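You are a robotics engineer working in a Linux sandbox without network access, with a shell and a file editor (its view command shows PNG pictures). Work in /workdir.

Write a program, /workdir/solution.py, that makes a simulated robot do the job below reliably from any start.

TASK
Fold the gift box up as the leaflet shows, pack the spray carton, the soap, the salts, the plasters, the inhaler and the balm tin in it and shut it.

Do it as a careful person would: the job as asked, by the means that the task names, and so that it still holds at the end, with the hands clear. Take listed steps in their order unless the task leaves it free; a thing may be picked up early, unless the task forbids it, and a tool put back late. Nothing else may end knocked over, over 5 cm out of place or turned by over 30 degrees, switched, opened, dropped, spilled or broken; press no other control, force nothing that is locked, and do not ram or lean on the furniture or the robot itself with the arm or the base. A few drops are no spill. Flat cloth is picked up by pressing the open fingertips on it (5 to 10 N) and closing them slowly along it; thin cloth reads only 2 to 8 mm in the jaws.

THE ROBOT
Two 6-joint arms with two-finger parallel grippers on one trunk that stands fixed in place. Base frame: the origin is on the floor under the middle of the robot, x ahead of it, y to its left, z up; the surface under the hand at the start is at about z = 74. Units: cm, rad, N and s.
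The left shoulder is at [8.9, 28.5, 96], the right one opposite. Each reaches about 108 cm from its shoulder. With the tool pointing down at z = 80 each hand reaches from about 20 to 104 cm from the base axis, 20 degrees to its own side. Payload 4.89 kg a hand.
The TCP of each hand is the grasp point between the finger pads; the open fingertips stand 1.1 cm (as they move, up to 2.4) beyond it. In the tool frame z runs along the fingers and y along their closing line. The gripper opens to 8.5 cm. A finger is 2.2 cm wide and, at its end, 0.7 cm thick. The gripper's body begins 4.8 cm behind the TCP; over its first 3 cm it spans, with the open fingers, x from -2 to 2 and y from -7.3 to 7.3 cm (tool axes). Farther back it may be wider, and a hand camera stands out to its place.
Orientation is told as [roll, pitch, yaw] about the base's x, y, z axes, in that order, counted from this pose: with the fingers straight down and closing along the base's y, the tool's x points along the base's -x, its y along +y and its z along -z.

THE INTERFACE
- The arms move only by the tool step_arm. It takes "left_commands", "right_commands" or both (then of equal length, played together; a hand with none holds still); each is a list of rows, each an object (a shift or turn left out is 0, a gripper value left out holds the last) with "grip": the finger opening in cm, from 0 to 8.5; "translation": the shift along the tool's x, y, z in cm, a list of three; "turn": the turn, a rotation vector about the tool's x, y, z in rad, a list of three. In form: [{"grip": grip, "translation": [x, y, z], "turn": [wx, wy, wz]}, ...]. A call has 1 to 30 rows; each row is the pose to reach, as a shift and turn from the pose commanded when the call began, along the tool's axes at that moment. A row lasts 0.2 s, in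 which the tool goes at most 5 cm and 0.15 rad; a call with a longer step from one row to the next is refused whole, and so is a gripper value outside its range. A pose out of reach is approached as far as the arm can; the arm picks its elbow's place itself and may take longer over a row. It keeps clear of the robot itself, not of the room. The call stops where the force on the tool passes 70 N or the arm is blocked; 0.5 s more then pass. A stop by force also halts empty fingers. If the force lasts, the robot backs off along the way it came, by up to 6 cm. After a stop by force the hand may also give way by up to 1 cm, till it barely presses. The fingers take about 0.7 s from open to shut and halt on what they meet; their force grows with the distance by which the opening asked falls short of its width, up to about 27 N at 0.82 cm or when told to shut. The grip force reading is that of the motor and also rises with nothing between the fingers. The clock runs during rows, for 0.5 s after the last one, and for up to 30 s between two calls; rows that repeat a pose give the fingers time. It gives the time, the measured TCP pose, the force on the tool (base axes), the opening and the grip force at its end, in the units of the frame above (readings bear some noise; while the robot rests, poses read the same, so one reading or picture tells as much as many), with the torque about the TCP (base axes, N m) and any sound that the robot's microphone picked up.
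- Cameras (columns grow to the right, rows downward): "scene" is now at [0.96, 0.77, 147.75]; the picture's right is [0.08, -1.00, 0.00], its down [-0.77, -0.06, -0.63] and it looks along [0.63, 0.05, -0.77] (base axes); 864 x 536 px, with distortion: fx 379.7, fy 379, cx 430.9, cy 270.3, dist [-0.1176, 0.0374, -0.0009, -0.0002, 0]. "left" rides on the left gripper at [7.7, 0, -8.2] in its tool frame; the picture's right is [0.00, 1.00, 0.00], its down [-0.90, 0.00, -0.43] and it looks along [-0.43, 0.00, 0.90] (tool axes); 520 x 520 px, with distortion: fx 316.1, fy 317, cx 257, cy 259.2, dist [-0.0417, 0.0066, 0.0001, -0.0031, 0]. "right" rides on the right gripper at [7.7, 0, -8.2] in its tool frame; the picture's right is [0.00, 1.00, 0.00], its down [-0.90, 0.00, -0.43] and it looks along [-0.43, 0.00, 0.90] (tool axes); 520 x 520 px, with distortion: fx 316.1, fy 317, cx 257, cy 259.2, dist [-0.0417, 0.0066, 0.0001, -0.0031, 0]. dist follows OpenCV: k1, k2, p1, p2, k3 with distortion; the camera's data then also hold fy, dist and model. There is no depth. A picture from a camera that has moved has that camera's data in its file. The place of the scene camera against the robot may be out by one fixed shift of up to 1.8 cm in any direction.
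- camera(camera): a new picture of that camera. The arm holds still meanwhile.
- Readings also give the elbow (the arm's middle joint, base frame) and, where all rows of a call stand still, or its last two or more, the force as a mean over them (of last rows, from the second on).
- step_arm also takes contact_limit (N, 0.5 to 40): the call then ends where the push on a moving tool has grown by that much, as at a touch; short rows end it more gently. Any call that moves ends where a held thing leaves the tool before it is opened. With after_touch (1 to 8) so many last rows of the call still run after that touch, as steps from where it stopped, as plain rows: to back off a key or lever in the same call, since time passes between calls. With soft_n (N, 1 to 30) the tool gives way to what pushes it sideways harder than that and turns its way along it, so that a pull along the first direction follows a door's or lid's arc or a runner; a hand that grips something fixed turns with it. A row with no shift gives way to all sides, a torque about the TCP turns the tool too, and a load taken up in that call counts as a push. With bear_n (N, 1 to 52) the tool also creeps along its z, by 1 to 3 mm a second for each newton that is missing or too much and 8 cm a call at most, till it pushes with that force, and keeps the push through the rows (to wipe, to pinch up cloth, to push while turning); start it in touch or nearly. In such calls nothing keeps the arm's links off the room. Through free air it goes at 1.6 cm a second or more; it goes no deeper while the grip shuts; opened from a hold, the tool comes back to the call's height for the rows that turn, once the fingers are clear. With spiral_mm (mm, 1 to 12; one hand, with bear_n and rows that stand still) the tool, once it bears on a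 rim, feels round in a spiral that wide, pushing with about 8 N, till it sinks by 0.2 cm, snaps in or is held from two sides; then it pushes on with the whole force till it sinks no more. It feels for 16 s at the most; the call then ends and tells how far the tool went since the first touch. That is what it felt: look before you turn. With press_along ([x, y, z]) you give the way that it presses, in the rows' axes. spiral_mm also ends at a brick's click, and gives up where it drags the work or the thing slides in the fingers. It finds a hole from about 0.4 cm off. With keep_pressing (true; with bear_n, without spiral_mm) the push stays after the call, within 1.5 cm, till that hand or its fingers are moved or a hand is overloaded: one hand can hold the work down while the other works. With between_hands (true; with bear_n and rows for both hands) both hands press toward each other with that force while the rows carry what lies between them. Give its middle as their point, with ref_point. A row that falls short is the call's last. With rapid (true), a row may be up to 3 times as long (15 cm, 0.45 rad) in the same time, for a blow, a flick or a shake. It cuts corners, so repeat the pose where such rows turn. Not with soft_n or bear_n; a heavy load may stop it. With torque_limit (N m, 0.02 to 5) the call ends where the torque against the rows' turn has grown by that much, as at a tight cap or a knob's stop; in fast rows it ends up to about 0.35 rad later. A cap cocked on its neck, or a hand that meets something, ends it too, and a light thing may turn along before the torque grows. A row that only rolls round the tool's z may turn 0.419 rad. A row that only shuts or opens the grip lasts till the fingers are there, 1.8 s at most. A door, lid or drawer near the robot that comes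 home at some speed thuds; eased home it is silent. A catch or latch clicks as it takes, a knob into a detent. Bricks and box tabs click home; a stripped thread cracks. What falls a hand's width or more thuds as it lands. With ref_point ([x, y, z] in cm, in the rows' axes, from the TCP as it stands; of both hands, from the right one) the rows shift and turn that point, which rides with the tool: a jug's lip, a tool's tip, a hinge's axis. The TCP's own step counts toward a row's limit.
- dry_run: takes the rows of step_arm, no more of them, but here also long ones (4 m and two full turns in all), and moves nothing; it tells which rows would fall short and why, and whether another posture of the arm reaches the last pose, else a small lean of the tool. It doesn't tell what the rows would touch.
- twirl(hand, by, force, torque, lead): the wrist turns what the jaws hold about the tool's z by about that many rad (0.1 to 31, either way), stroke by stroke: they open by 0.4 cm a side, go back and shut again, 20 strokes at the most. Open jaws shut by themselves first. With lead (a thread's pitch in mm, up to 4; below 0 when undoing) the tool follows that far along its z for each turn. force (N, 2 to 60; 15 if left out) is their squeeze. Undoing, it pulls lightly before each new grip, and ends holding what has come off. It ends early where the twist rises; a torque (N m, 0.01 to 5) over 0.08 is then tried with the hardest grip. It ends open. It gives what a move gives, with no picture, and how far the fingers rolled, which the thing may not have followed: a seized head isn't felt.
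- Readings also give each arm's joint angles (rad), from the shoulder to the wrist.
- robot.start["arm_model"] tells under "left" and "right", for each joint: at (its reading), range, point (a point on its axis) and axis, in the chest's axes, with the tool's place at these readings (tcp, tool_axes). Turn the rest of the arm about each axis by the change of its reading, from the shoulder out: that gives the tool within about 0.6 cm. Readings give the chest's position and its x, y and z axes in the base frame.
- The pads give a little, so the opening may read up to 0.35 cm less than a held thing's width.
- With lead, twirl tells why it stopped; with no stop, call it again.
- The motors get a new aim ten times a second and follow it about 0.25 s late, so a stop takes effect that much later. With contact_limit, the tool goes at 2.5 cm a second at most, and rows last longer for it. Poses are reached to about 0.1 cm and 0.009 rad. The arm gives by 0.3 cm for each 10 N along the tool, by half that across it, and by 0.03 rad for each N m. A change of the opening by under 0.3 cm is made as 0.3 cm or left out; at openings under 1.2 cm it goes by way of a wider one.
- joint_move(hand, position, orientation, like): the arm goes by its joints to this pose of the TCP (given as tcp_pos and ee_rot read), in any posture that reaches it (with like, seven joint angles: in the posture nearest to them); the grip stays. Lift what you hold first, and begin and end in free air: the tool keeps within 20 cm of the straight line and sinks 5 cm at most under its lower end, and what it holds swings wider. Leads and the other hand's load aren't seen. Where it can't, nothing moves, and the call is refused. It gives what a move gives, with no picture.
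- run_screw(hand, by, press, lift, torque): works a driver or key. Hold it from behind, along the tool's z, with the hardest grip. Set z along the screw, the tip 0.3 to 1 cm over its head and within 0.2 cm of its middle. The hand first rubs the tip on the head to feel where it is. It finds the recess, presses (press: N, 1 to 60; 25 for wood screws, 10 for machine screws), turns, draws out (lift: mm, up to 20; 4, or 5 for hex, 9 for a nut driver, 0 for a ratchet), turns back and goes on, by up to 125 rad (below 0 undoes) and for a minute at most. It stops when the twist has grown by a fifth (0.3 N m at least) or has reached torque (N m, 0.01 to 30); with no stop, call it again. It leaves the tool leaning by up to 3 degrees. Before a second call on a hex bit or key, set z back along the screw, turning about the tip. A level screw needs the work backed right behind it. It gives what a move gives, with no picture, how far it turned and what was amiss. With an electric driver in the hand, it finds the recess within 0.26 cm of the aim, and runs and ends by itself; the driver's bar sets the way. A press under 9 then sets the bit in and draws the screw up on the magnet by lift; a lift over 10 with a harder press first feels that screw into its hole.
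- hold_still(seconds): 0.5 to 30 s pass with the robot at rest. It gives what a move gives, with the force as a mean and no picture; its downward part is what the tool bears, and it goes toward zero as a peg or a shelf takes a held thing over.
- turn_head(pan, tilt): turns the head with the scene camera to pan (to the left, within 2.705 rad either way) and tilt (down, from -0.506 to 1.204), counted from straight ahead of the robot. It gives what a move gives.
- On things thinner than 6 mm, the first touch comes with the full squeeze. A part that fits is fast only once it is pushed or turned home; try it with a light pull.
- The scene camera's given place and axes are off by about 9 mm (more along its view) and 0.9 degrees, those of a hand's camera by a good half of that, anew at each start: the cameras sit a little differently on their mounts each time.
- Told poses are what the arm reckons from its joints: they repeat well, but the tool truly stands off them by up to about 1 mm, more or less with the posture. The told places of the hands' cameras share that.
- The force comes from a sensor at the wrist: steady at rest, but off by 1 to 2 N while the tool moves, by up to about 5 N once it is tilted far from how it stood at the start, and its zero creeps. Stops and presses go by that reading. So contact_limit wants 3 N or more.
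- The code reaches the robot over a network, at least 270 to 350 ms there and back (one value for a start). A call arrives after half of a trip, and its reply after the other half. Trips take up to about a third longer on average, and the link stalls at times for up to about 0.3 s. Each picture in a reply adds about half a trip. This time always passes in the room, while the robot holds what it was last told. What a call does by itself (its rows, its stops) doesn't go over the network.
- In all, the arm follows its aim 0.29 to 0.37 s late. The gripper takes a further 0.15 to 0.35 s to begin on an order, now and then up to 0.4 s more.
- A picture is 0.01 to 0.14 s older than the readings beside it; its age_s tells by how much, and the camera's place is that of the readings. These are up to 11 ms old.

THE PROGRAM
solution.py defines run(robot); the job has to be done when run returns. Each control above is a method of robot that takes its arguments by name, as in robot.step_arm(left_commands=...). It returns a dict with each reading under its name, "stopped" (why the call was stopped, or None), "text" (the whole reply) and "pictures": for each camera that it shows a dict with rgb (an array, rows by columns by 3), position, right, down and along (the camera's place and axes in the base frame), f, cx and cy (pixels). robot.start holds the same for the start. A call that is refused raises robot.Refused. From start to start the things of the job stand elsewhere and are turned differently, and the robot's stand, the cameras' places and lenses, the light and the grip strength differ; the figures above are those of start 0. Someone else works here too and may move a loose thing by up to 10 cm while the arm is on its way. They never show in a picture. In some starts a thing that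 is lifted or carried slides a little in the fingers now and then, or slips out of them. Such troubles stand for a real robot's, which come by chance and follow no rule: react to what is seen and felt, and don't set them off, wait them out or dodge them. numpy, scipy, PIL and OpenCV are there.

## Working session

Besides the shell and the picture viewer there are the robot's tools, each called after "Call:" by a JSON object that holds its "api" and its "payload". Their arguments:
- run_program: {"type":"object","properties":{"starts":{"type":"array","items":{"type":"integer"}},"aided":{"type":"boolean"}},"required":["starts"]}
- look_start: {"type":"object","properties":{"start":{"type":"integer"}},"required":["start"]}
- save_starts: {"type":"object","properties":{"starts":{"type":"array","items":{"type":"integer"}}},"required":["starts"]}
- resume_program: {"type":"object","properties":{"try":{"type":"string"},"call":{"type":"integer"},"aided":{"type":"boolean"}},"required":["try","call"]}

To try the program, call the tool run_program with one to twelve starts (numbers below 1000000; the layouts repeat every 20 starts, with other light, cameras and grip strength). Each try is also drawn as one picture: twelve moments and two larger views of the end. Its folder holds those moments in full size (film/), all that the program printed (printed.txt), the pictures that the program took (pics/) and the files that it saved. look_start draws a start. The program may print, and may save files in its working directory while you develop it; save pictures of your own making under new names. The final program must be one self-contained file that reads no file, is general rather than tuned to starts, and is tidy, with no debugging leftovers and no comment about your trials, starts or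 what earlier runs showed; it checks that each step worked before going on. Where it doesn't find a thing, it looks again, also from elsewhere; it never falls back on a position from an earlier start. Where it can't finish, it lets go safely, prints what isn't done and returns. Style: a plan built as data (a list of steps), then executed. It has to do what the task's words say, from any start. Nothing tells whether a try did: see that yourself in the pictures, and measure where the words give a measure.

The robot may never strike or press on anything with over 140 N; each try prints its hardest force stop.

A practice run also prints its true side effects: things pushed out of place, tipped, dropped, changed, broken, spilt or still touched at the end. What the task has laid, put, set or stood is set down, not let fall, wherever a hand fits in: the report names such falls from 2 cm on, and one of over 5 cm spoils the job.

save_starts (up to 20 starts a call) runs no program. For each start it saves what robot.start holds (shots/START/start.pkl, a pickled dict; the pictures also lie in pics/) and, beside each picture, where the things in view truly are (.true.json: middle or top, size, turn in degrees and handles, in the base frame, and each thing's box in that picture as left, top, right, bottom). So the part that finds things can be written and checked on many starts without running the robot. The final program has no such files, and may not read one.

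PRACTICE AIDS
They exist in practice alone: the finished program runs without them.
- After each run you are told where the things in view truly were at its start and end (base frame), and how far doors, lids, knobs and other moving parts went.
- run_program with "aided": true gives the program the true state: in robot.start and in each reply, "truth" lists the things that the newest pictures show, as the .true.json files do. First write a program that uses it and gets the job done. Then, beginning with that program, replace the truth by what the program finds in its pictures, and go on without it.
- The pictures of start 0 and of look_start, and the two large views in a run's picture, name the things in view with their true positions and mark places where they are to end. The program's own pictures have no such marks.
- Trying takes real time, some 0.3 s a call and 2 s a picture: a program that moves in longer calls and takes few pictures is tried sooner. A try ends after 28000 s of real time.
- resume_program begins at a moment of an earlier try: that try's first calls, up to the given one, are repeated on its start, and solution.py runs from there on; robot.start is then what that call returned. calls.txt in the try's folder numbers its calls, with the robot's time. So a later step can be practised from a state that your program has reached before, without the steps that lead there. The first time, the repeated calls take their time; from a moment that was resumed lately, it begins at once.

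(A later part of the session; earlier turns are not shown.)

View /tmp/m0.png

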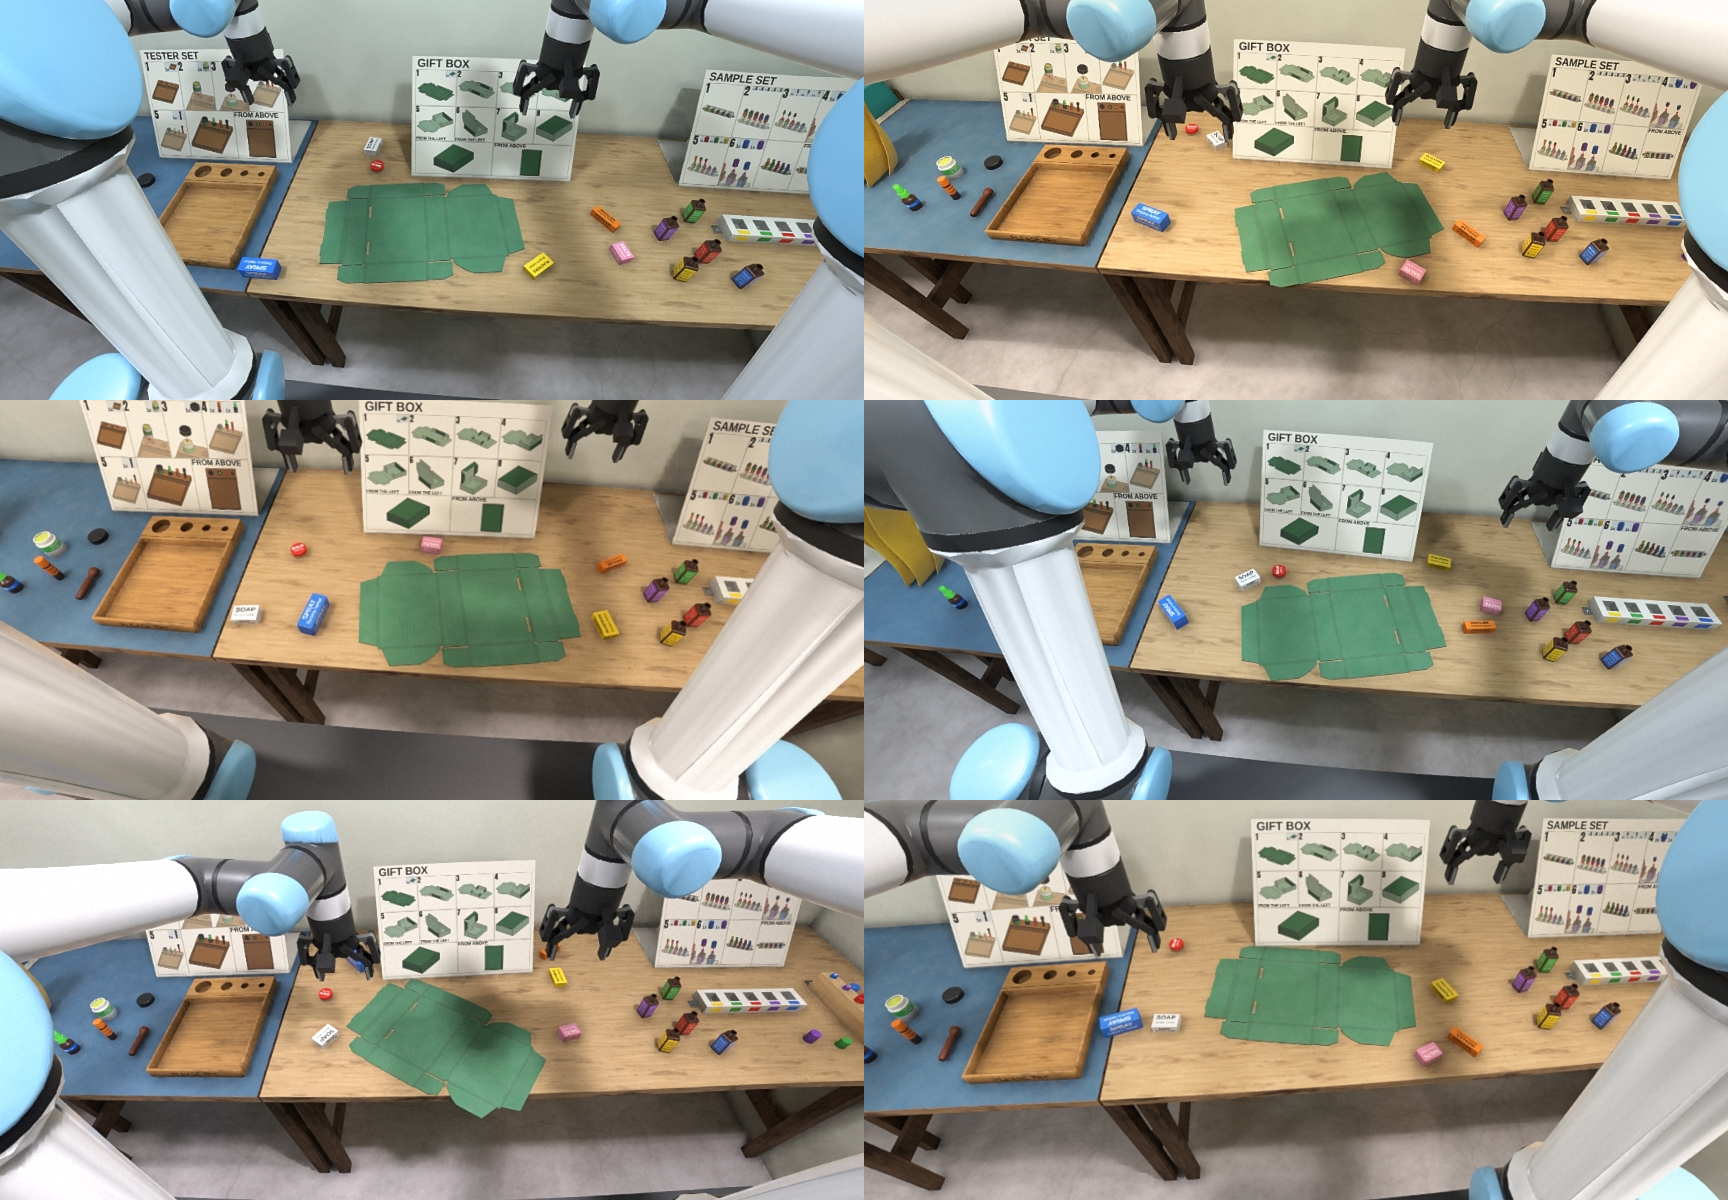

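View /tmp/m1.png

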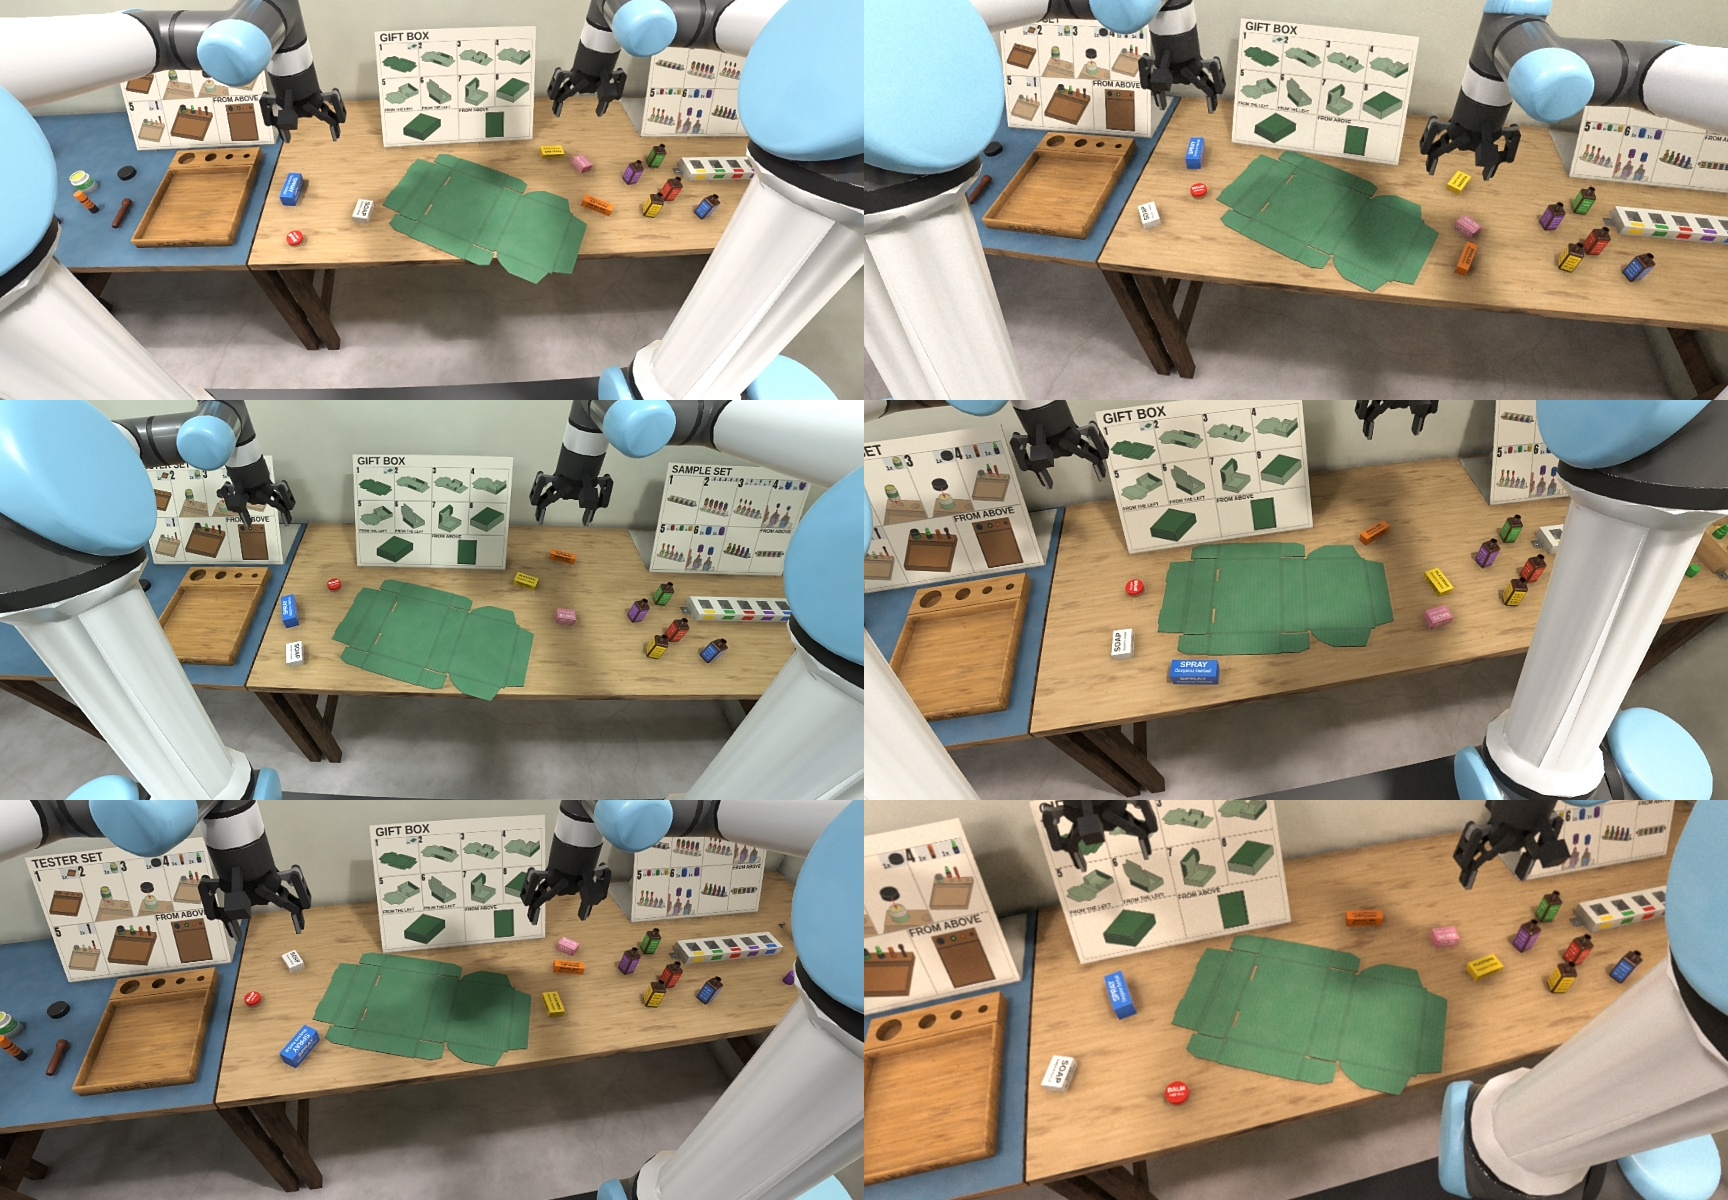

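View /tmp/m2.png

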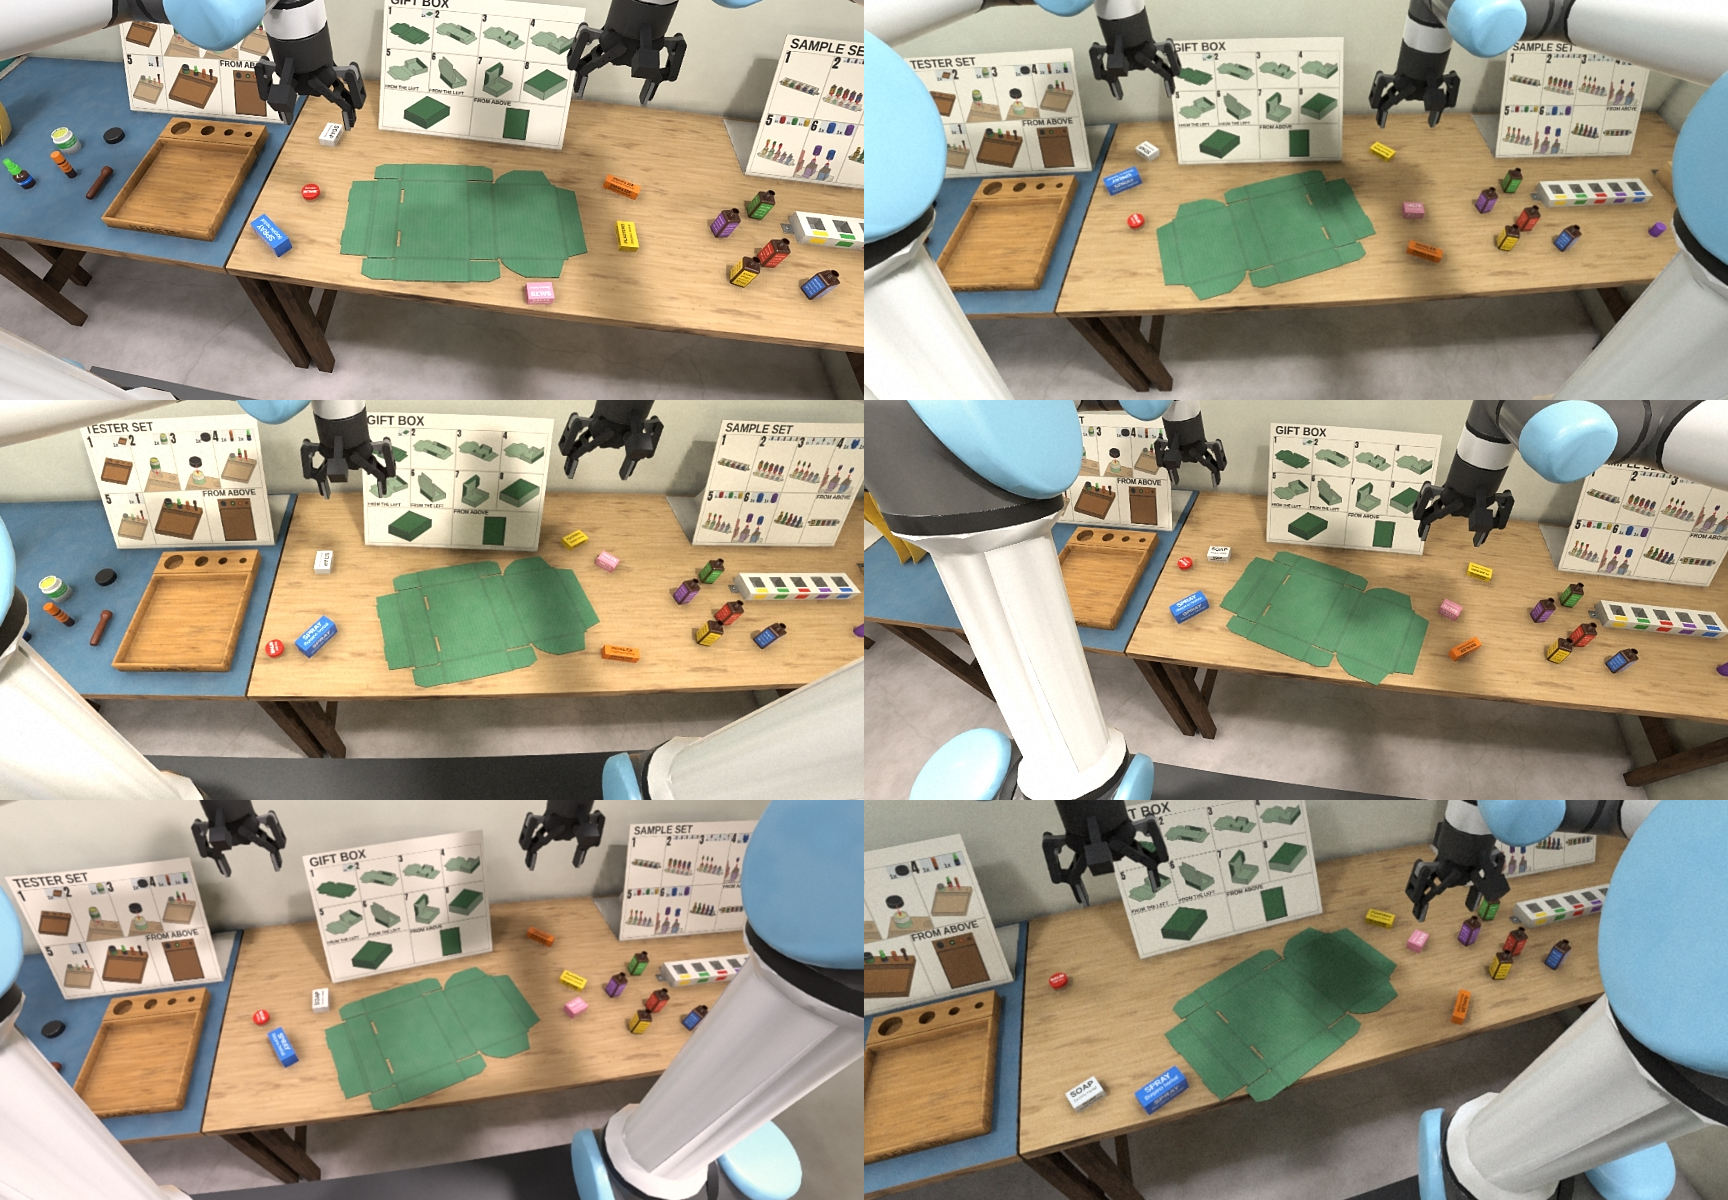

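```bash
cd /workdir; python3 -c "import mujoco; print(mujoco.__version__)"; python3 - <<'E'
import importlib.metadata as m
print(sorted((d.metadata['Name'],d.version) for d in m.distributions()))
E
python3 -c "
import json,glob
for s in range(20):
    th={}
    for c in ['scene','left','right']:
        for t in json.load(open(f'shots/{s}/pics/000_{c}.true.json'))['things']:
            th.setdefault(t['name'],t)
    if s in (1,2,5):
      print('---',s)
      for n,t in th.items():
        if 'moves' in t: print(t)
"
```

```text
3.10.0
[('PyOpenGL', '3.1.10'), ('absl-py', '2.2.2'), ('etils', '1.12.0'), ('fsspec', '2024.12.0'), ('glfw', '2.10.0'), ('importlib_resources', '6.4.4'), ('mujoco', '3.10.0'), ('numpy', '2.3.5'), ('opencv-python-headless', '4.12.0.88'), ('pillow', '12.3.0'), ('scipy', '1.16.1'), ('typing_extensions', '4.15.0'), ('zipp', '3.21.0')]
--- 1
{'name': 'gift box lid', 'centre': [65.3, -19.0, 74.1], 'moves': 'turns', 'axis': [-0.96, -0.29, 0.0], 'pivot': [63.4, -12.6, 74.1], 'now': -0.0, 'shut_open': [90.0, 0.0], 'box': [487, 241, 568, 309]}
{'name': 'gift box right lid wing', 'centre': [54.9, -22.5, 74.1], 'handles': [[53.9, -24.0, 74.1]], 'moves': 'turns', 'axis': [-0.29, 0.96, 0.0], 'pivot': [56.5, -21.7, 74.1], 'now': 0.0, 'shut_open': [90.0, 0.0], 'box': [516, 298, 567, 319]}
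{'name': 'gift box back wall', 'centre': [62.7, -10.3, 74.1], 'moves': 'turns', 'axis': [-0.96, -0.29, 0.0], 'pivot': [62.0, -8.0, 74.1], 'now': -0.0, 'shut_open': [90.0, 0.0], 'box': [468, 248, 514, 314]}
{'name': 'gift box lid flap', 'centre': [67.9, -27.2, 74.1], 'handles': [[68.2, -28.4, 74.1]], 'moves': 'turns', 'axis': [-0.96, -0.29, 0.0], 'pivot': [67.3, -25.3, 74.1], 'now': 0.0, 'shut_open': [90.0, 0.0], 'box': [537, 243, 580, 296]}
{'name': 'gift box inner wall', 'centre': [55.5, 13.2, 74.1], 'handles': [[55.0, 14.7, 74.1]], 'moves': 'turns', 'axis': [0.96, 0.29, 0.0], 'pivot': [56.2, 10.9, 74.1], 'now': -0.0, 'shut_open': [90.0, 0.0], 'box': [370, 265, 404, 333]}
{'name': 'gift box right back ear', 'centre': [51.2, -13.8, 74.1], 'handles': [[52.2, -15.7, 74.1]], 'moves': 'turns', 'axis': [-0.96, -0.29, 0.0], 'pivot': [50.3, -11.3, 74.1], 'now': 0.0, 'shut_open': [90.0, 0.0], 'box': [492, 310, 521, 332]}
{'name': 'gift box wall top', 'centre': [56.3, 10.6, 74.1], 'moves': 'turns', 'axis': [0.96, 0.29, 0.0], 'pivot': [56.4, 10.3, 74.1], 'now': -0.0, 'shut_open': [90.0, 0.0], 'box': [390, 264, 407, 330]}
{'name': 'gift box front wall', 'centre': [57.1, 8.0, 74.1], 'moves': 'turns', 'axis': [0.96, 0.29, 0.0], 'pivot': [57.8, 5.7, 74.1], 'now': -0.0, 'shut_open': [90.0, 0.0], 'box': [392, 260, 429, 331]}
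--- 2
{'name': 'gift box right front ear', 'centre': [60.0, -20.6, 74.1], 'handles': [[59.9, -22.9, 74.1]], 'moves': 'turns', 'axis': [-0.99, -0.13, 0.0], 'pivot': [59.7, -17.7, 74.1], 'now': -0.0, 'shut_open': [90.0, 0.0], 'box': [513, 213, 541, 228]}
{'name': 'gift box inner wall', 'centre': [48.7, -27.4, 74.1], 'handles': [[49.0, -29.0, 74.1]], 'moves': 'turns', 'axis': [-0.99, -0.13, 0.0], 'pivot': [48.4, -25.1, 74.1], 'now': 0.0, 'shut_open': [90.0, 0.0], 'box': [541, 229, 581, 299]}
{'name': 'gift box wall top', 'centre': [48.4, -24.8, 74.1], 'moves': 'turns', 'axis': [-0.99, -0.13, 0.0], 'pivot': [48.3, -24.4, 74.1], 'now': -0.0, 'shut_open': [90.0, 0.0], 'box': [539, 229, 561, 299]}
{'name': 'gift box lid flap', 'centre': [43.1, 14.4, 74.1], 'handles': [[42.9, 15.7, 74.1]], 'moves': 'turns', 'axis': [0.99, 0.13, 0.0], 'pivot': [43.3, 12.5, 74.1], 'now': 0.0, 'shut_open': [90.0, 0.0], 'box': [358, 237, 378, 307]}
{'name': 'gift box right side', 'centre': [58.7, -10.9, 74.1], 'moves': 'turns', 'axis': [0.13, -0.99, 0.0], 'pivot': [56.3, -11.2, 74.1], 'now': 0.0, 'shut_open': [90.0, 0.0], 'box': [457, 212, 517, 231]}
{'name': 'gift box front wall', 'centre': [48.0, -22.0, 74.1], 'moves': 'turns', 'axis': [-0.99, -0.13, 0.0], 'pivot': [47.7, -19.6, 74.1], 'now': -0.0, 'shut_open': [90.0, 0.0], 'box': [519, 227, 558, 303]}
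{'name': 'gift box right lid wing', 'centre': [55.1, 7.7, 74.1], 'handles': [[56.3, 9.0, 74.1]], 'moves': 'turns', 'axis': [0.13, -0.99, 0.0], 'pivot': [53.3, 7.2, 74.1], 'now': 0.0, 'shut_open': [90.0, 0.0], 'box': [381, 220, 434, 236]}
--- 5
{'name': 'gift box lid flap', 'centre': [60.2, -29.9, 74.1], 'handles': [[60.0, -31.1, 74.1]], 'moves': 'turns', 'axis': [-0.99, 0.17, 0.0], 'pivot': [60.5, -27.9, 74.1], 'now': 0.0, 'shut_open': [90.0, 0.0], 'box': [530, 231, 552, 290]}
{'name': 'gift box right front ear', 'centre': [54.6, 8.6, 74.1], 'handles': [[55.4, 10.8, 74.1]], 'moves': 'turns', 'axis': [0.99, -0.17, 0.0], 'pivot': [54.0, 5.7, 74.1], 'now': -0.0, 'shut_open': [90.0, 0.0], 'box': [355, 281, 385, 300]}
{'name': 'gift box inner wall', 'centre': [67.3, 11.8, 74.1], 'handles': [[67.6, 13.3, 74.1]], 'moves': 'turns', 'axis': [0.99, -0.17, 0.0], 'pivot': [66.9, 9.4, 74.1], 'now': -0.0, 'shut_open': [90.0, 0.0], 'box': [339, 219, 375, 279]}
{'name': 'gift box lid', 'centre': [61.6, -21.4, 74.1], 'moves': 'turns', 'axis': [-0.99, 0.17, 0.0], 'pivot': [62.8, -14.8, 74.1], 'now': -0.0, 'shut_open': [90.0, 0.0], 'box': [473, 226, 535, 292]}
{'name': 'gift box left lid wing', 'centre': [72.4, -23.5, 74.1], 'handles': [[73.6, -24.9, 74.1]], 'moves': 'turns', 'axis': [-0.17, -0.99, 0.0], 'pivot': [70.7, -22.9, 74.1], 'now': 0.0, 'shut_open': [90.0, 0.0], 'box': [478, 216, 527, 230]}
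{'name': 'gift box wall top', 'centre': [66.9, 9.1, 74.1], 'moves': 'turns', 'axis': [0.99, -0.17, 0.0], 'pivot': [66.8, 8.8, 74.1], 'now': -0.0, 'shut_open': [90.0, 0.0], 'box': [360, 219, 377, 279]}
{'name': 'gift box front wall', 'centre': [66.4, 6.4, 74.1], 'moves': 'turns', 'axis': [0.99, -0.17, 0.0], 'pivot': [66.0, 4.0, 74.1], 'now': -0.0, 'shut_open': [90.0, 0.0], 'box': [362, 218, 397, 283]}
```

```bash
mkdir -p /workdir/dev && cd /workdir/dev && cat > base.py <<'E'
import math, json
import numpy as np
import cv2
from scipy.spatial.transform import Rotation as Rot

R0 = np.diag([-1.0, 1.0, -1.0])
def A(*v): return np.array(v, float)
def unit(v): v=np.asarray(v,float); return v/np.linalg.norm(v)
def rpy2R(rpy): return Rot.from_euler('xyz', rpy).as_matrix() @ R0
def R2rpy(R): return Rot.from_matrix(R @ R0.T).as_euler('xyz')
def rot(axis, deg): return Rot.from_rotvec(unit(axis)*math.radians(deg)).as_matrix()
def frame(z, x):
    z=unit(z); x=unit(np.asarray(x,float)-z*np.dot(x,z)); return np.column_stack([x,np.cross(z,x),z])

class Rig:
    def __init__(s, robot):
        s.r=robot; s.last=robot.start; s.cmd={}
        for h in ('left','right'): s.sync(h)
    def pose(s,h): return np.array(s.last[h+'_tcp_pos'],float), rpy2R(s.last[h+'_ee_rot'])
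    def sync(s,h): s.cmd[h]=s.pose(h)
    def take(s,rep):
        s.last={**s.last, **rep}; return rep
    def path(s,h,way,step=4.0,turn=0.13):
        p,R=s.cmd[h]; out=[]
        for w in way:
            q,Q=w[0],w[1]; g=w[2] if len(w)>2 else None
            q=p if q is None else np.asarray(q,float); Q=R if Q is None else Q
            rv=Rot.from_matrix(R.T@Q).as_rotvec()
            n=max(1,math.ceil(max(np.linalg.norm(q-p)/step,np.linalg.norm(rv)/turn)))
            for i in range(1,n+1): out.append((p+(q-p)*i/n,R@Rot.from_rotvec(rv*i/n).as_matrix(),g))
            p,R=q,Q
        return out
    def rows(s,h,poses):
        p,R=s.cmd[h]; out=[]
        for q,Q,g in poses:
            r={'translation':[float(v) for v in R.T@(q-p)],'turn':[float(v) for v in Rot.from_matrix(R.T@Q).as_rotvec()]}
            if g is not None: r['grip']=float(g)
            out.append(r)
        return out
    def play(s,paths,**kw):
        n=max(len(v) for v in paths.values())
        paths={h:v+[v[-1]]*(n-len(v)) for h,v in paths.items()}
        i=0
        while i<n:
            j=min(n,i+30)
            for h in paths:
                for k in range(i,j):
                    if Rot.from_matrix(s.cmd[h][1].T@paths[h][k][1]).magnitude()>2.8: j=min(j,k);break
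            rep=s.take(s.r.step_arm(**{h+'_commands':s.rows(h,v[i:j]) for h,v in paths.items()},**kw))
            if rep['stopped']:
                for h in paths: s.sync(h)
                print('stopped:',rep['stopped'])
                return rep
            for h,v in paths.items(): s.cmd[h]=v[j-1][:2]
            i=j
        return rep
    def go(s,h,*way,step=4.0,turn=0.13,**kw):
        return s.play({h:s.path(h,way,step,turn)},**kw)
    def cam(s,c):
        return s.take(s.r.camera(camera=c))['pictures'][c]
E
cat > t1.py <<'E'
def look(pos_cam, target, yawx):
    # tool pose so the camera at pos_cam looks at target; yawx: rough tool x
    a=unit(A(*target)-A(*pos_cam))
    F=frame(a,yawx)
    R=F@rot([0,1,0],25.5)
    return A(*pos_cam)-R@A(7.7,0,-8.2),R
def run(robot):
    import os; print(os.getcwd(), os.listdir('.'))
    g=Rig(robot)
    print(json.dumps(robot.start.get('truth'))[:6000])
    rep=g.go('left',(A(55,45,105),None)); print(rep['text']); print(rep.keys())
    for y in (4,-7,-18):
      for z in (91,83):
        p,R=look((60,y,z+12),(78,y,z),(-1,0,-1))
        print(p,R2rpy(R))
        rep=g.go('right',(p,R))
        g.cam('right')
    print(rep['text'])
    for (x,y) in ((54,-5),(54,8),(54,22)):
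        p,R=look((x-5,y,99),(x,y,74),(-1,0,0))
        rep=g.go('right',(p,R))
        rep=robot.camera(camera='right')
    print(rep['text'], rep.get('truth'))
E
cat base.py t1.py > ../solution.py
```

```text
(no output)
```

Call:
{"api": "run_program", "payload": {"starts": [0], "aided": true}}

```text
start 0: the program ran to its end; ended at 23 s after 19 calls; force stops 0; side effects: none; picture: runs/002_start0/film.png
truly, at the start (base frame, cm): gift box middle [54.3, 14.7, 74.1], turned -172.0 degrees; spray carton middle [39.7, 43.0, 75.6], turned 90.0 degrees; gift box inside top [54.3, 14.5, 74.3], turned -172.0 degrees; soap middle [82.0, 25.3, 75.0], turned -8.0 degrees; salts middle [50.3, -37.2, 75.1], turned -161.0 degrees; plasters middle [45.7, -17.8, 74.8], turned 130.0 degrees; inhaler middle [60.1, -35.5, 75.1], turned -140.0 degrees; balm tin middle [73.9, 22.7, 74.9], turned 73.0 degrees; box leaflet middle [81.9, -7.6, 87.3], turned -88.0 degrees; gift box lid flap middle [57.8, -12.3, 74.1], turned to 0.0 degrees (shut 90.0, open 0.0); gift box left front ear middle [64.9, 25.9, 74.1], turned to -0.0 degrees (shut 90.0, open 0.0); gift box lid middle [56.7, -3.8, 74.1], turned to 0.0 degrees (shut 90.0, open 0.0); gift box inner wall middle [52.3, 29.6, 74.1], turned to 0.0 degrees (shut 90.0, open 0.0); gift box left lid wing middle [67.7, -2.6, 74.1], turned to 0.0 degrees (shut 90.0, open 0.0); gift box wall top middle [52.6, 26.9, 74.1], turned to -0.0 degrees (shut 90.0, open 0.0); wooden tray middle [55.0, 61.8, 75.5], turned -90.0 degrees
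truly, at the end (base frame, cm): gift box middle [54.3, 14.7, 74.1], turned -172.0 degrees; spray carton middle [39.7, 43.0, 75.6], turned 90.0 degrees; gift box inside top [54.3, 14.5, 74.3], turned -172.0 degrees; soap middle [82.0, 25.3, 75.0], turned -8.0 degrees; balm tin middle [73.9, 22.7, 74.9], turned 73.0 degrees; gift box front wall middle [53.0, 24.2, 74.1], turned to -0.0 degrees (shut 90.0, open 0.0); gift box wall top middle [52.6, 26.9, 74.1], turned to -0.0 degrees (shut 90.0, open 0.0); gift box inner wall middle [52.3, 29.6, 74.1], turned to 0.0 degrees (shut 90.0, open 0.0); gift box left front ear middle [64.9, 25.9, 74.1], turned to -0.0 degrees (shut 90.0, open 0.0); gift box left side middle [66.2, 16.3, 74.1], turned to 0.0 degrees (shut 90.0, open 0.0); gift box right front ear middle [41.0, 22.8, 74.1], turned to -0.0 degrees (shut 90.0, open 0.0); gift box right side middle [42.3, 13.1, 74.1], turned to 0.0 degrees (shut 90.0, open 0.0); gift box back wall middle [55.5, 5.2, 74.1], turned to -0.0 degrees (shut 90.0, open 0.0); gift box left back ear middle [67.4, 6.8, 74.1], turned to 0.0 degrees (shut 90.0, open 0.0); gift box right back ear middle [43.6, 3.7, 74.1], turned to 0.0 degrees (shut 90.0, open 0.0); gift box lid middle [56.7, -3.8, 74.1], turned to 0.0 degrees (shut 90.0, open 0.0)
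truly, parts that move: gift box lid flap turns from 90 (shut) to 0 (open) degrees: 0 at the start, 0 to 0 on the way, 0 at the end; gift box left front ear turns from 90 (shut) to 0 (open) degrees: -0 at the start, -0 to -0 on the way, -0 at the end; gift box lid turns from 90 (shut) to 0 (open) degrees: 0 at the start, 0 to 0 on the way, 0 at the end; gift box inner wall turns from 90 (shut) to 0 (open) degrees: 0 at the start, 0 to 0 on the way, 0 at the end; gift box left lid wing turns from 90 (shut) to 0 (open) degrees: 0 at the start, 0 to 0 on the way, 0 at the end; gift box wall top turns from 90 (shut) to 0 (open) degrees: -0 at the start, -0 to -0 on the way, -0 at the end; gift box right lid wing turns from 90 (shut) to 0 (open) degrees: 0 at the start, 0 to 0 on the way, 0 at the end; gift box left back ear turns from 90 (shut) to 0 (open) degrees: 0 at the start, 0 to 0 on the way, 0 at the end
box', 'centre': [54.3, 14.7, 74.1], 'size': [19.3, 14.3, 0.3], 'yaw': -172.0, 'tilt': 0, 'foot_top_z': [74.0, 74.3]}, {'name': 'spray carton', 'centre': [39.7, 43.0, 75.6], 'size': [8.2, 3.3, 3.3], 'yaw': 90.0, 'tilt': 0, 'foot_top_z': [74.0, 77.3]}, {'name': 'gift box inside', 'top': [54.3, 14.5, 74.3], 'size': [16.6, 10.6], 'yaw': -172.0}, {'name': 'soap', 'centre': [82.0, 25.3, 75.0], 'size': [5.5, 3.6, 2.0], 'yaw': -8.0, 'tilt': 0, 'foot_top_z': [74.0, 76.0]}, {'name': 'salts', 'centre': [50.3, -37.2, 75.1], 'size': [4.5, 3.2, 2.2], 'yaw': -161.0, 'tilt': 0, 'foot_top_z': [74.0, 76.2]}, {'name': 'plasters', 'centre': [45.7, -17.8, 74.8], 'size': [6.0, 3.4, 1.7], 'yaw': 130.0, 'tilt': 0, 'foot_top_z': [74.0, 75.7]}, {'name': 'inhaler', 'centre': [60.1, -35.5, 75.1], 'size': [7.2, 2.2, 2.2], 'yaw': -140.0, 'tilt': 0, 'foot_top_z': [74.0, 76.2]}, {'name': 'balm tin',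 'centre': [73.9, 22.7, 74.9], 'size': [3.7, 3.7, 1.8], 'yaw': 73.0, 'tilt': 0, 'foot_top_z': [74.0, 75.8]}, {'name': 'gift box front wall', 'centre': [53.0, 24.2, 74.1], 'moves': 'turns', 'axis': [0.99, 0.13, 0.0], 'pivot': [53.3, 21.8, 74.1], 'now': -0.0, 'shut_open': [90.0, 0.0]}, {'name': 'gift box wall top', 'centre': [52.6, 26.9, 74.1], 'moves': 'turns', 'axis': [0.99, 0.13, 0.0], 'pivot': [52.7, 26.6, 74.1], 'now': -0.0, 'shut_open': [90.0, 0.0]}, {'name': 'gift box inner wall', 'centre': [52.3, 29.6, 74.1], 'handles': [[52.1, 31.1, 74.1]], 'moves': 'turns', 'axis': [0.99, 0.13, 0.0], 'pivot': [52.6, 27.2, 74.1], 'now': 0.0, 'shut_open': [90.0, 0.0]}, {'name': 'gift box left front ear', 'centre': [64.9, 25.9, 74.1], 'handles': [[63.7, 28.1, 74.1]], 'moves': 'turns', 'axis': [0.99, 0.13, 0.0], 'pivot': [65.4, 23.1, 74.1], 'now': -0.0, 'shut_open': [90.0, 0.0]}, {'name': 'gift box left side', 'centre': [66.2, 16.3, 74.1], 'moves': 'turns', 'axis': [0.13, -0.99, 0.0], 'pivot': [63.8, 16.0, 74.1], 'now': 0.0, 'shut_open': [90.0, 0.0]}, {'name': 'gift box right front ear', 'centre': [41.0, 22.8, 74.1], 'handles': [[41.2, 25.1, 74.1]], 'moves': 'turns', 'axis': [0.99, 0.13, 0.0], 'pivot': [41.3, 19.9, 74.1], 'now': -0.0, 'shut_open': [90.0, 0.0]}, {'name': 'gift box right side', 'centre': [42.3, 13.1, 74.1], 'moves': 'turns', 'axis': [-0.13, 0.99, 0.0], 'pivot': [44.7, 13.4, 74.1], 'now': 0.0, 'shut_open': [90.0, 0.0]}, {'name': 'gift box back wall', 'centre': [55.5, 5.2, 74.1], 'moves': 'turns', 'axis': [-0.99, -0.13, 0.0], 'pivot': [55.2, 7.6, 74.1], 'now': -0.0, 'shut_open': [90.0, 0.0]}]
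```

```bash
cd /workdir/runs/002_start0; ls -R . | head -60; cat calls.txt | cut -c1-200; cut -c1-600 printed.txt | head -70
```

```text
.:
calls.txt
film
film.png
pics
printed.txt
solution.py

./film:
00_0s.png
01_0s.png
02_6s.png
03_6s.png
04_12s.png
05_12s.png
06_18s.png
07_18s.png
08_23s.png
09_23s.png
10_23s.png
11_23s.png

./pics:
000_left.json
000_left.png
000_right.json
000_right.png
000_scene.json
000_scene.png
003_right.json
003_right.png
006_right.json
006_right.png
008_right.json
008_right.png
010_right.json
010_right.png
013_right.json
013_right.png
015_right.json
015_right.png
018_right.json
018_right.png
020_right.json
020_right.png
022_right.json
022_right.png
1 1.5 s step_arm
2 3.8 s step_arm
3 4.2 s camera
4 5.8 s step_arm
5 6.1 s camera
6 8.1 s step_arm
7 8.5 s camera
8 10.0 s step_arm
9 10.5 s camera
10 12.4 s step_arm
11 13.0 s camera
12 14.6 s step_arm
13 15.0 s camera
14 17.7 s step_arm
15 18.1 s camera
16 20.2 s step_arm
17 20.6 s camera
18 22.6 s step_arm
19 22.9 s camera
/workdir/runs/002_start0 ['.link', 'solution.py', 'printed.txt', 'pics']
[{"name": "gift box", "centre": [54.3, 14.7, 74.1], "size": [19.3, 14.3, 0.3], "yaw": -172.0, "tilt": 0, "foot_top_z": [74.0, 74.3]}, {"name": "spray carton", "centre": [39.7, 43.0, 75.6], "size": [8.2, 3.3, 3.3], "yaw": 90.0, "tilt": 0, "foot_top_z": [74.0, 77.3]}, {"name": "gift box inside", "top": [54.3, 14.5, 74.3], "size": [16.6, 10.6], "yaw": -172.0}, {"name": "soap", "centre": [82.0, 25.3, 75.0], "size": [5.5, 3.6, 2.0], "yaw": -8.0, "tilt": 0, "foot_top_z": [74.0, 76.0]}, {"name": "salts", "centre": [50.3, -37.2, 75.1], "size": [4.5, 3.2, 2.2], "yaw": -161.0, "tilt": 0, "foot_top_z": [
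t: 1.5
left_tcp_pos: [55.0, 45.02, 104.98]
left_ee_rot: [-0.002, -0.005, 0.0]
left_force: [0.5, -0.1, 0.4]
left_torque: [0.03, 0.07, 0.0]
left_grip_width: 8.52
left_finger_force: 0.1
left_joint angles: [-0.339, -0.023, 0.0, 1.834, 1.815, 1.567, -0.34]
left_elbow: [5.31, 40.99, 138.49]
right_tcp_pos: [62.41, -15.4, 103.77]
right_ee_rot: [0.0, 0.0, 0.0]
right_force: [0.1, 0.4, -0.4]
right_torque: [-0.04, 0.01, 0.01]
right_grip_width: 8.52
right_finger_force: 0.0
right_joint angles: [0.223, 0.302, 0.0, 1.491, 1.792, 1.569, 0.223]
right_elbow: [18.21, -38.5, 136.59]
left joints allow a turn about the tool's z of: [2.618, -3.316]
chest position: [0.01, 0.01, 95.99]
chest axes: [[1.0, 0.0001, 0.0], [-0.0001, 1.0, -0.0001], [0.0, 0.0001, 1.0]]
head pan, tilt: [0.08, 0.883]
dict_keys(['stopped', 'text', 't', 'left_tcp_pos', 'left_ee_rot', 'left_force', 'left_torque', 'left_grip_width', 'left_finger_force', 'left_joint angles', 'left_elbow', 'right_tcp_pos', 'right_ee_rot', 'right_force', 'right_torque', 'right_grip_width', 'right_finger_force', 'right_joint angles', 'right_elbow', "left joints allow a turn about the tool's z of", 'chest position', 'chest axes', 'head pan, tilt', 'truth', 'pictures'])
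[70.81328006  4.         99.90113339] [ 0.         -0.53773476  0.        ]
[70.81328006  4.         91.90113339] [ 0.         -0.53773476  0.        ]
[70.81328006 -7.         99.90113339] [ 0.         -0.53773476  0.        ]
[70.81328006 -7.         91.90113339] [ 0.         -0.53773476  0.        ]
[ 70.81328006 -18.          99.90113339] [ 0.         -0.53773476  0.        ]
[ 70.81328006 -18.          91.90113339] [ 0.         -0.53773476  0.        ]
t: 14.6
left_tcp_pos: [54.99, 45.0, 105.01]
left_ee_rot: [0.0, -0.002, 0.0]
left_force: [0.8, 0.0, 0.6]
left_torque: [0.01, 0.12, 0.0]
left_grip_width: 8.52
left_finger_force: 0.2
left_joint angles: [-0.339, -0.021, 0.0, 1.831, 1.812, 1.571, -0.339]
left_elbow: [5.39, 41.01, 138.5]
right_tcp_pos: [70.8, -17.97, 91.99]
right_ee_rot: [-0.002, -0.537, 0.0]
right_force: [-1.2, 0.5, -1.0]
right_torque: [-0.02, -0.22, -0.01]
right_grip_width: 8.52
right_finger_force: 0.1
right_joint angles: [0.195, 0.452, 0.0, 1.862, 2.843, 1.672, 0.169]
right_elbow: [24.12, -37.7, 134.19]
right joints allow a turn about the tool's z of: [2.793, -3.142]
chest position: [0.01, -0.0, 95.99]
chest axes: [[1.0, 0.0, 0.0], [0.0, 1.0, 0.0], [0.0, 0.0, 1.0]]
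head pan, tilt: [0.08, 0.883]
taken [{'name': 'gift box', 'centre': [54.3, 14.7, 74.1], 'size': [19.3, 14.3, 0.3], 'yaw': -172.0, 'tilt': 0, 'foot_top_z': [74.0, 74.3]}, {'name': 'spray carton', 'centre': [39.7, 43.0, 75.6], 'size': [8.2, 3.3, 3.3], 'yaw': 90.0, 'tilt': 0, 'foot_top_z': [74.0, 77.3]}, {'name': 'gift box inside', 'top': [54.3, 14.5, 74.3], 'size': [16.6, 10.6], 'yaw': -172.0}, {'name': 'soap', 'centre': [82.0, 25.3, 75.0], 'size': [5.5, 3.6, 2.0], 'yaw': -8.0, 'tilt': 0, 'foot_top_z': [74.0, 76.0]}, {'name': 'salts', 'centre': [50.3, -37.2, 75.1], 'size': [4.5, 3.2, 2.2], 'yaw': -161.0, 'tilt': 0, 'foot_top
```

```bash
cd /workdir/runs/002_start0/pics; python3 -c "
from PIL import Image
W=Image.new('RGB',(520*3,520*2))
for i,n in enumerate(['003','008','013','006','010','015']):
    W.paste(Image.open(n+'_right.png').rotate(180),(520*(i%3),520*(i//3)))
W.save('/tmp/a.png')
W=Image.new('RGB',(520*3,520))
for i,n in enumerate(['022','020','018']):
    W.paste(Image.open(n+'_right.png').rotate(180),(520*(i%3),520*(i//3)))
W.save('/tmp/b.png')
"
```

```text
(no output)
```

View /tmp/a.png

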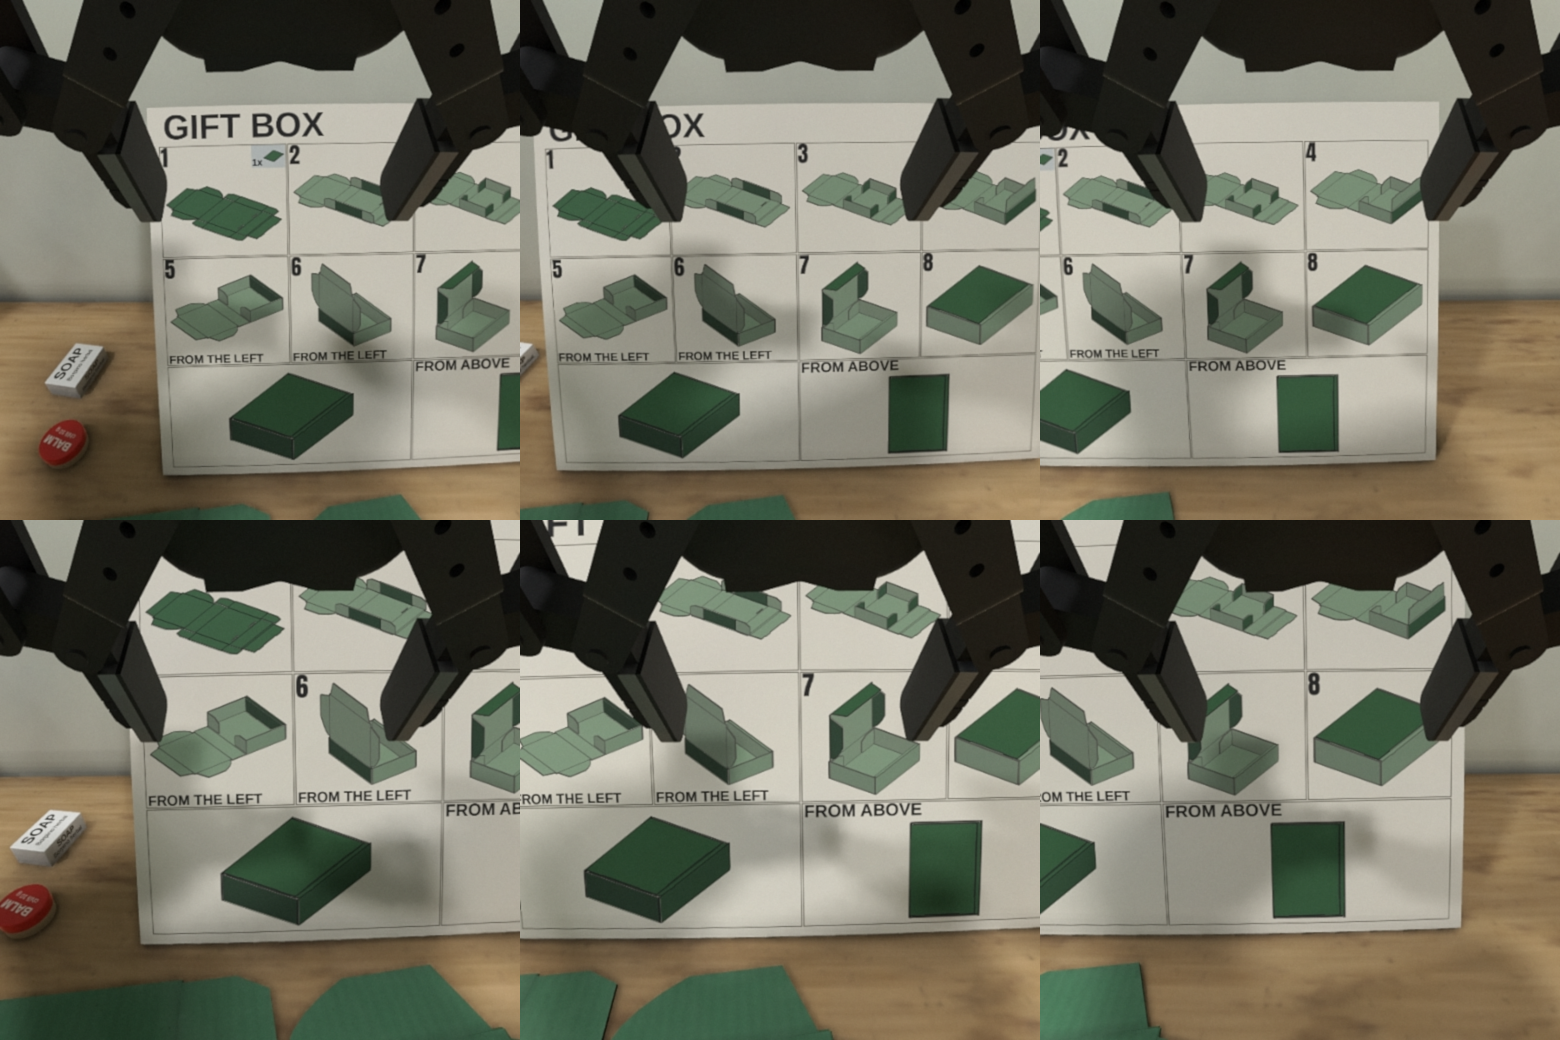

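View /tmp/b.png

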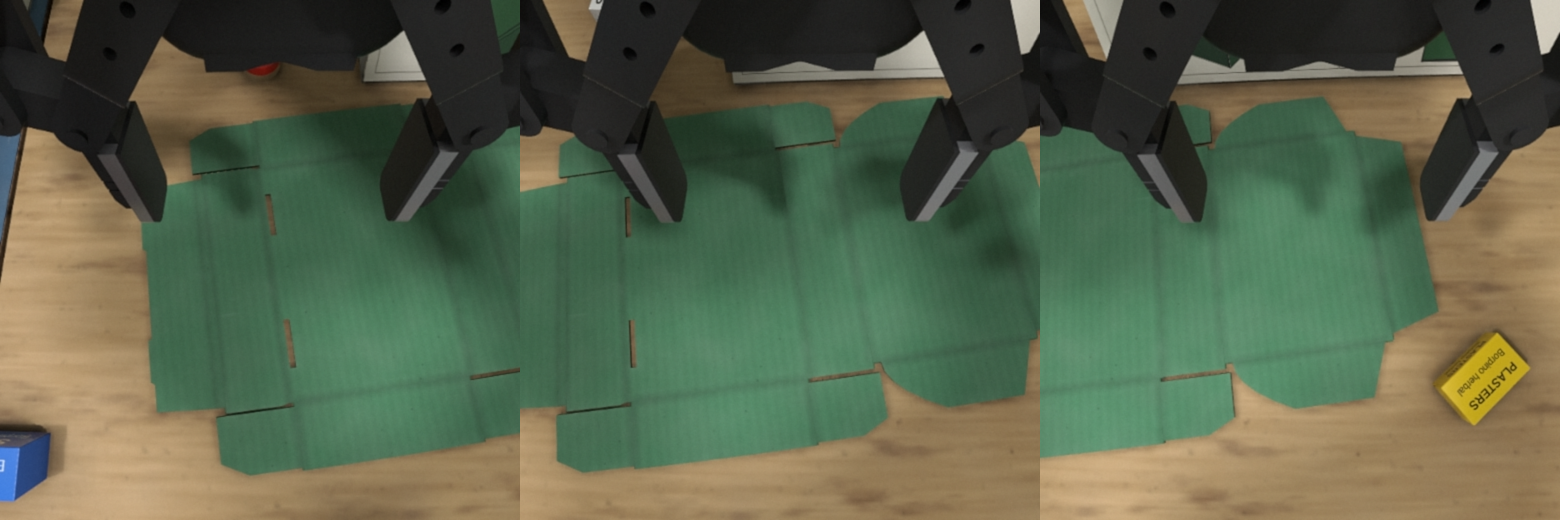

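```bash
cd /workdir/dev && cat > t1.py <<'E'
def look(pos_cam, target, yawx, off=25.5):
    a=unit(A(*target)-A(*pos_cam))
    F=frame(a,yawx)
    R=F@rot([0,1,0],off)
    return A(*pos_cam)-R@A(7.7,0,-8.2),R
def run(robot):
    g=Rig(robot)
    rep=g.go('left',(A(55,45,105),None))
    for y in (3,-7,-17):
      for z in (92,85):
        p,R=look((65,y,z+6),(78,y,z),(-1,0,-1),35)
        rep=g.go('right',(p,R))
        g.cam('right')
    g.go('right',(A(60,-17,95),None))
    c=A(54.3,14.7,74); Rb=rot([0,0,1],7.6)
    for (x,y) in ((-7,-24),(7,-24),(7,-12),(-7,-12),(-7,0),(7,0),(7,12),(-7,12)):
        t=c+Rb@A(x,y,0)
        p,R=look(t+Rb@A(3,0,18),t,Rb@A(-1,0,0),25.5)
        rep=g.go('right',(p,R))
        rep=g.cam('right')
    # gripper views
    g.go('right',(A(55,-15,100),R0))
    g.go('left',(A(50,20,92),R0))
    for Rl in (R0, rot([0,0,1],90)@R0):
        p,R=look((50,-6,97),(50,20,97),(0,0,-1),35)
        p,R=look((50,-6,97),(50,20,97),(0,0,1),35)
        g.go('left',(None,Rl))
        g.go('right',(p,R))
        for w in (8.5,4,0):
            g.go('left',(None,None,w),(None,None,w))
            g.cam('right')
            print(g.last['left_grip_width'],g.last['left_tcp_pos'],g.last['left_ee_rot'])
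E
cat base.py t1.py > ../solution.py
```

```text
(no output)
```

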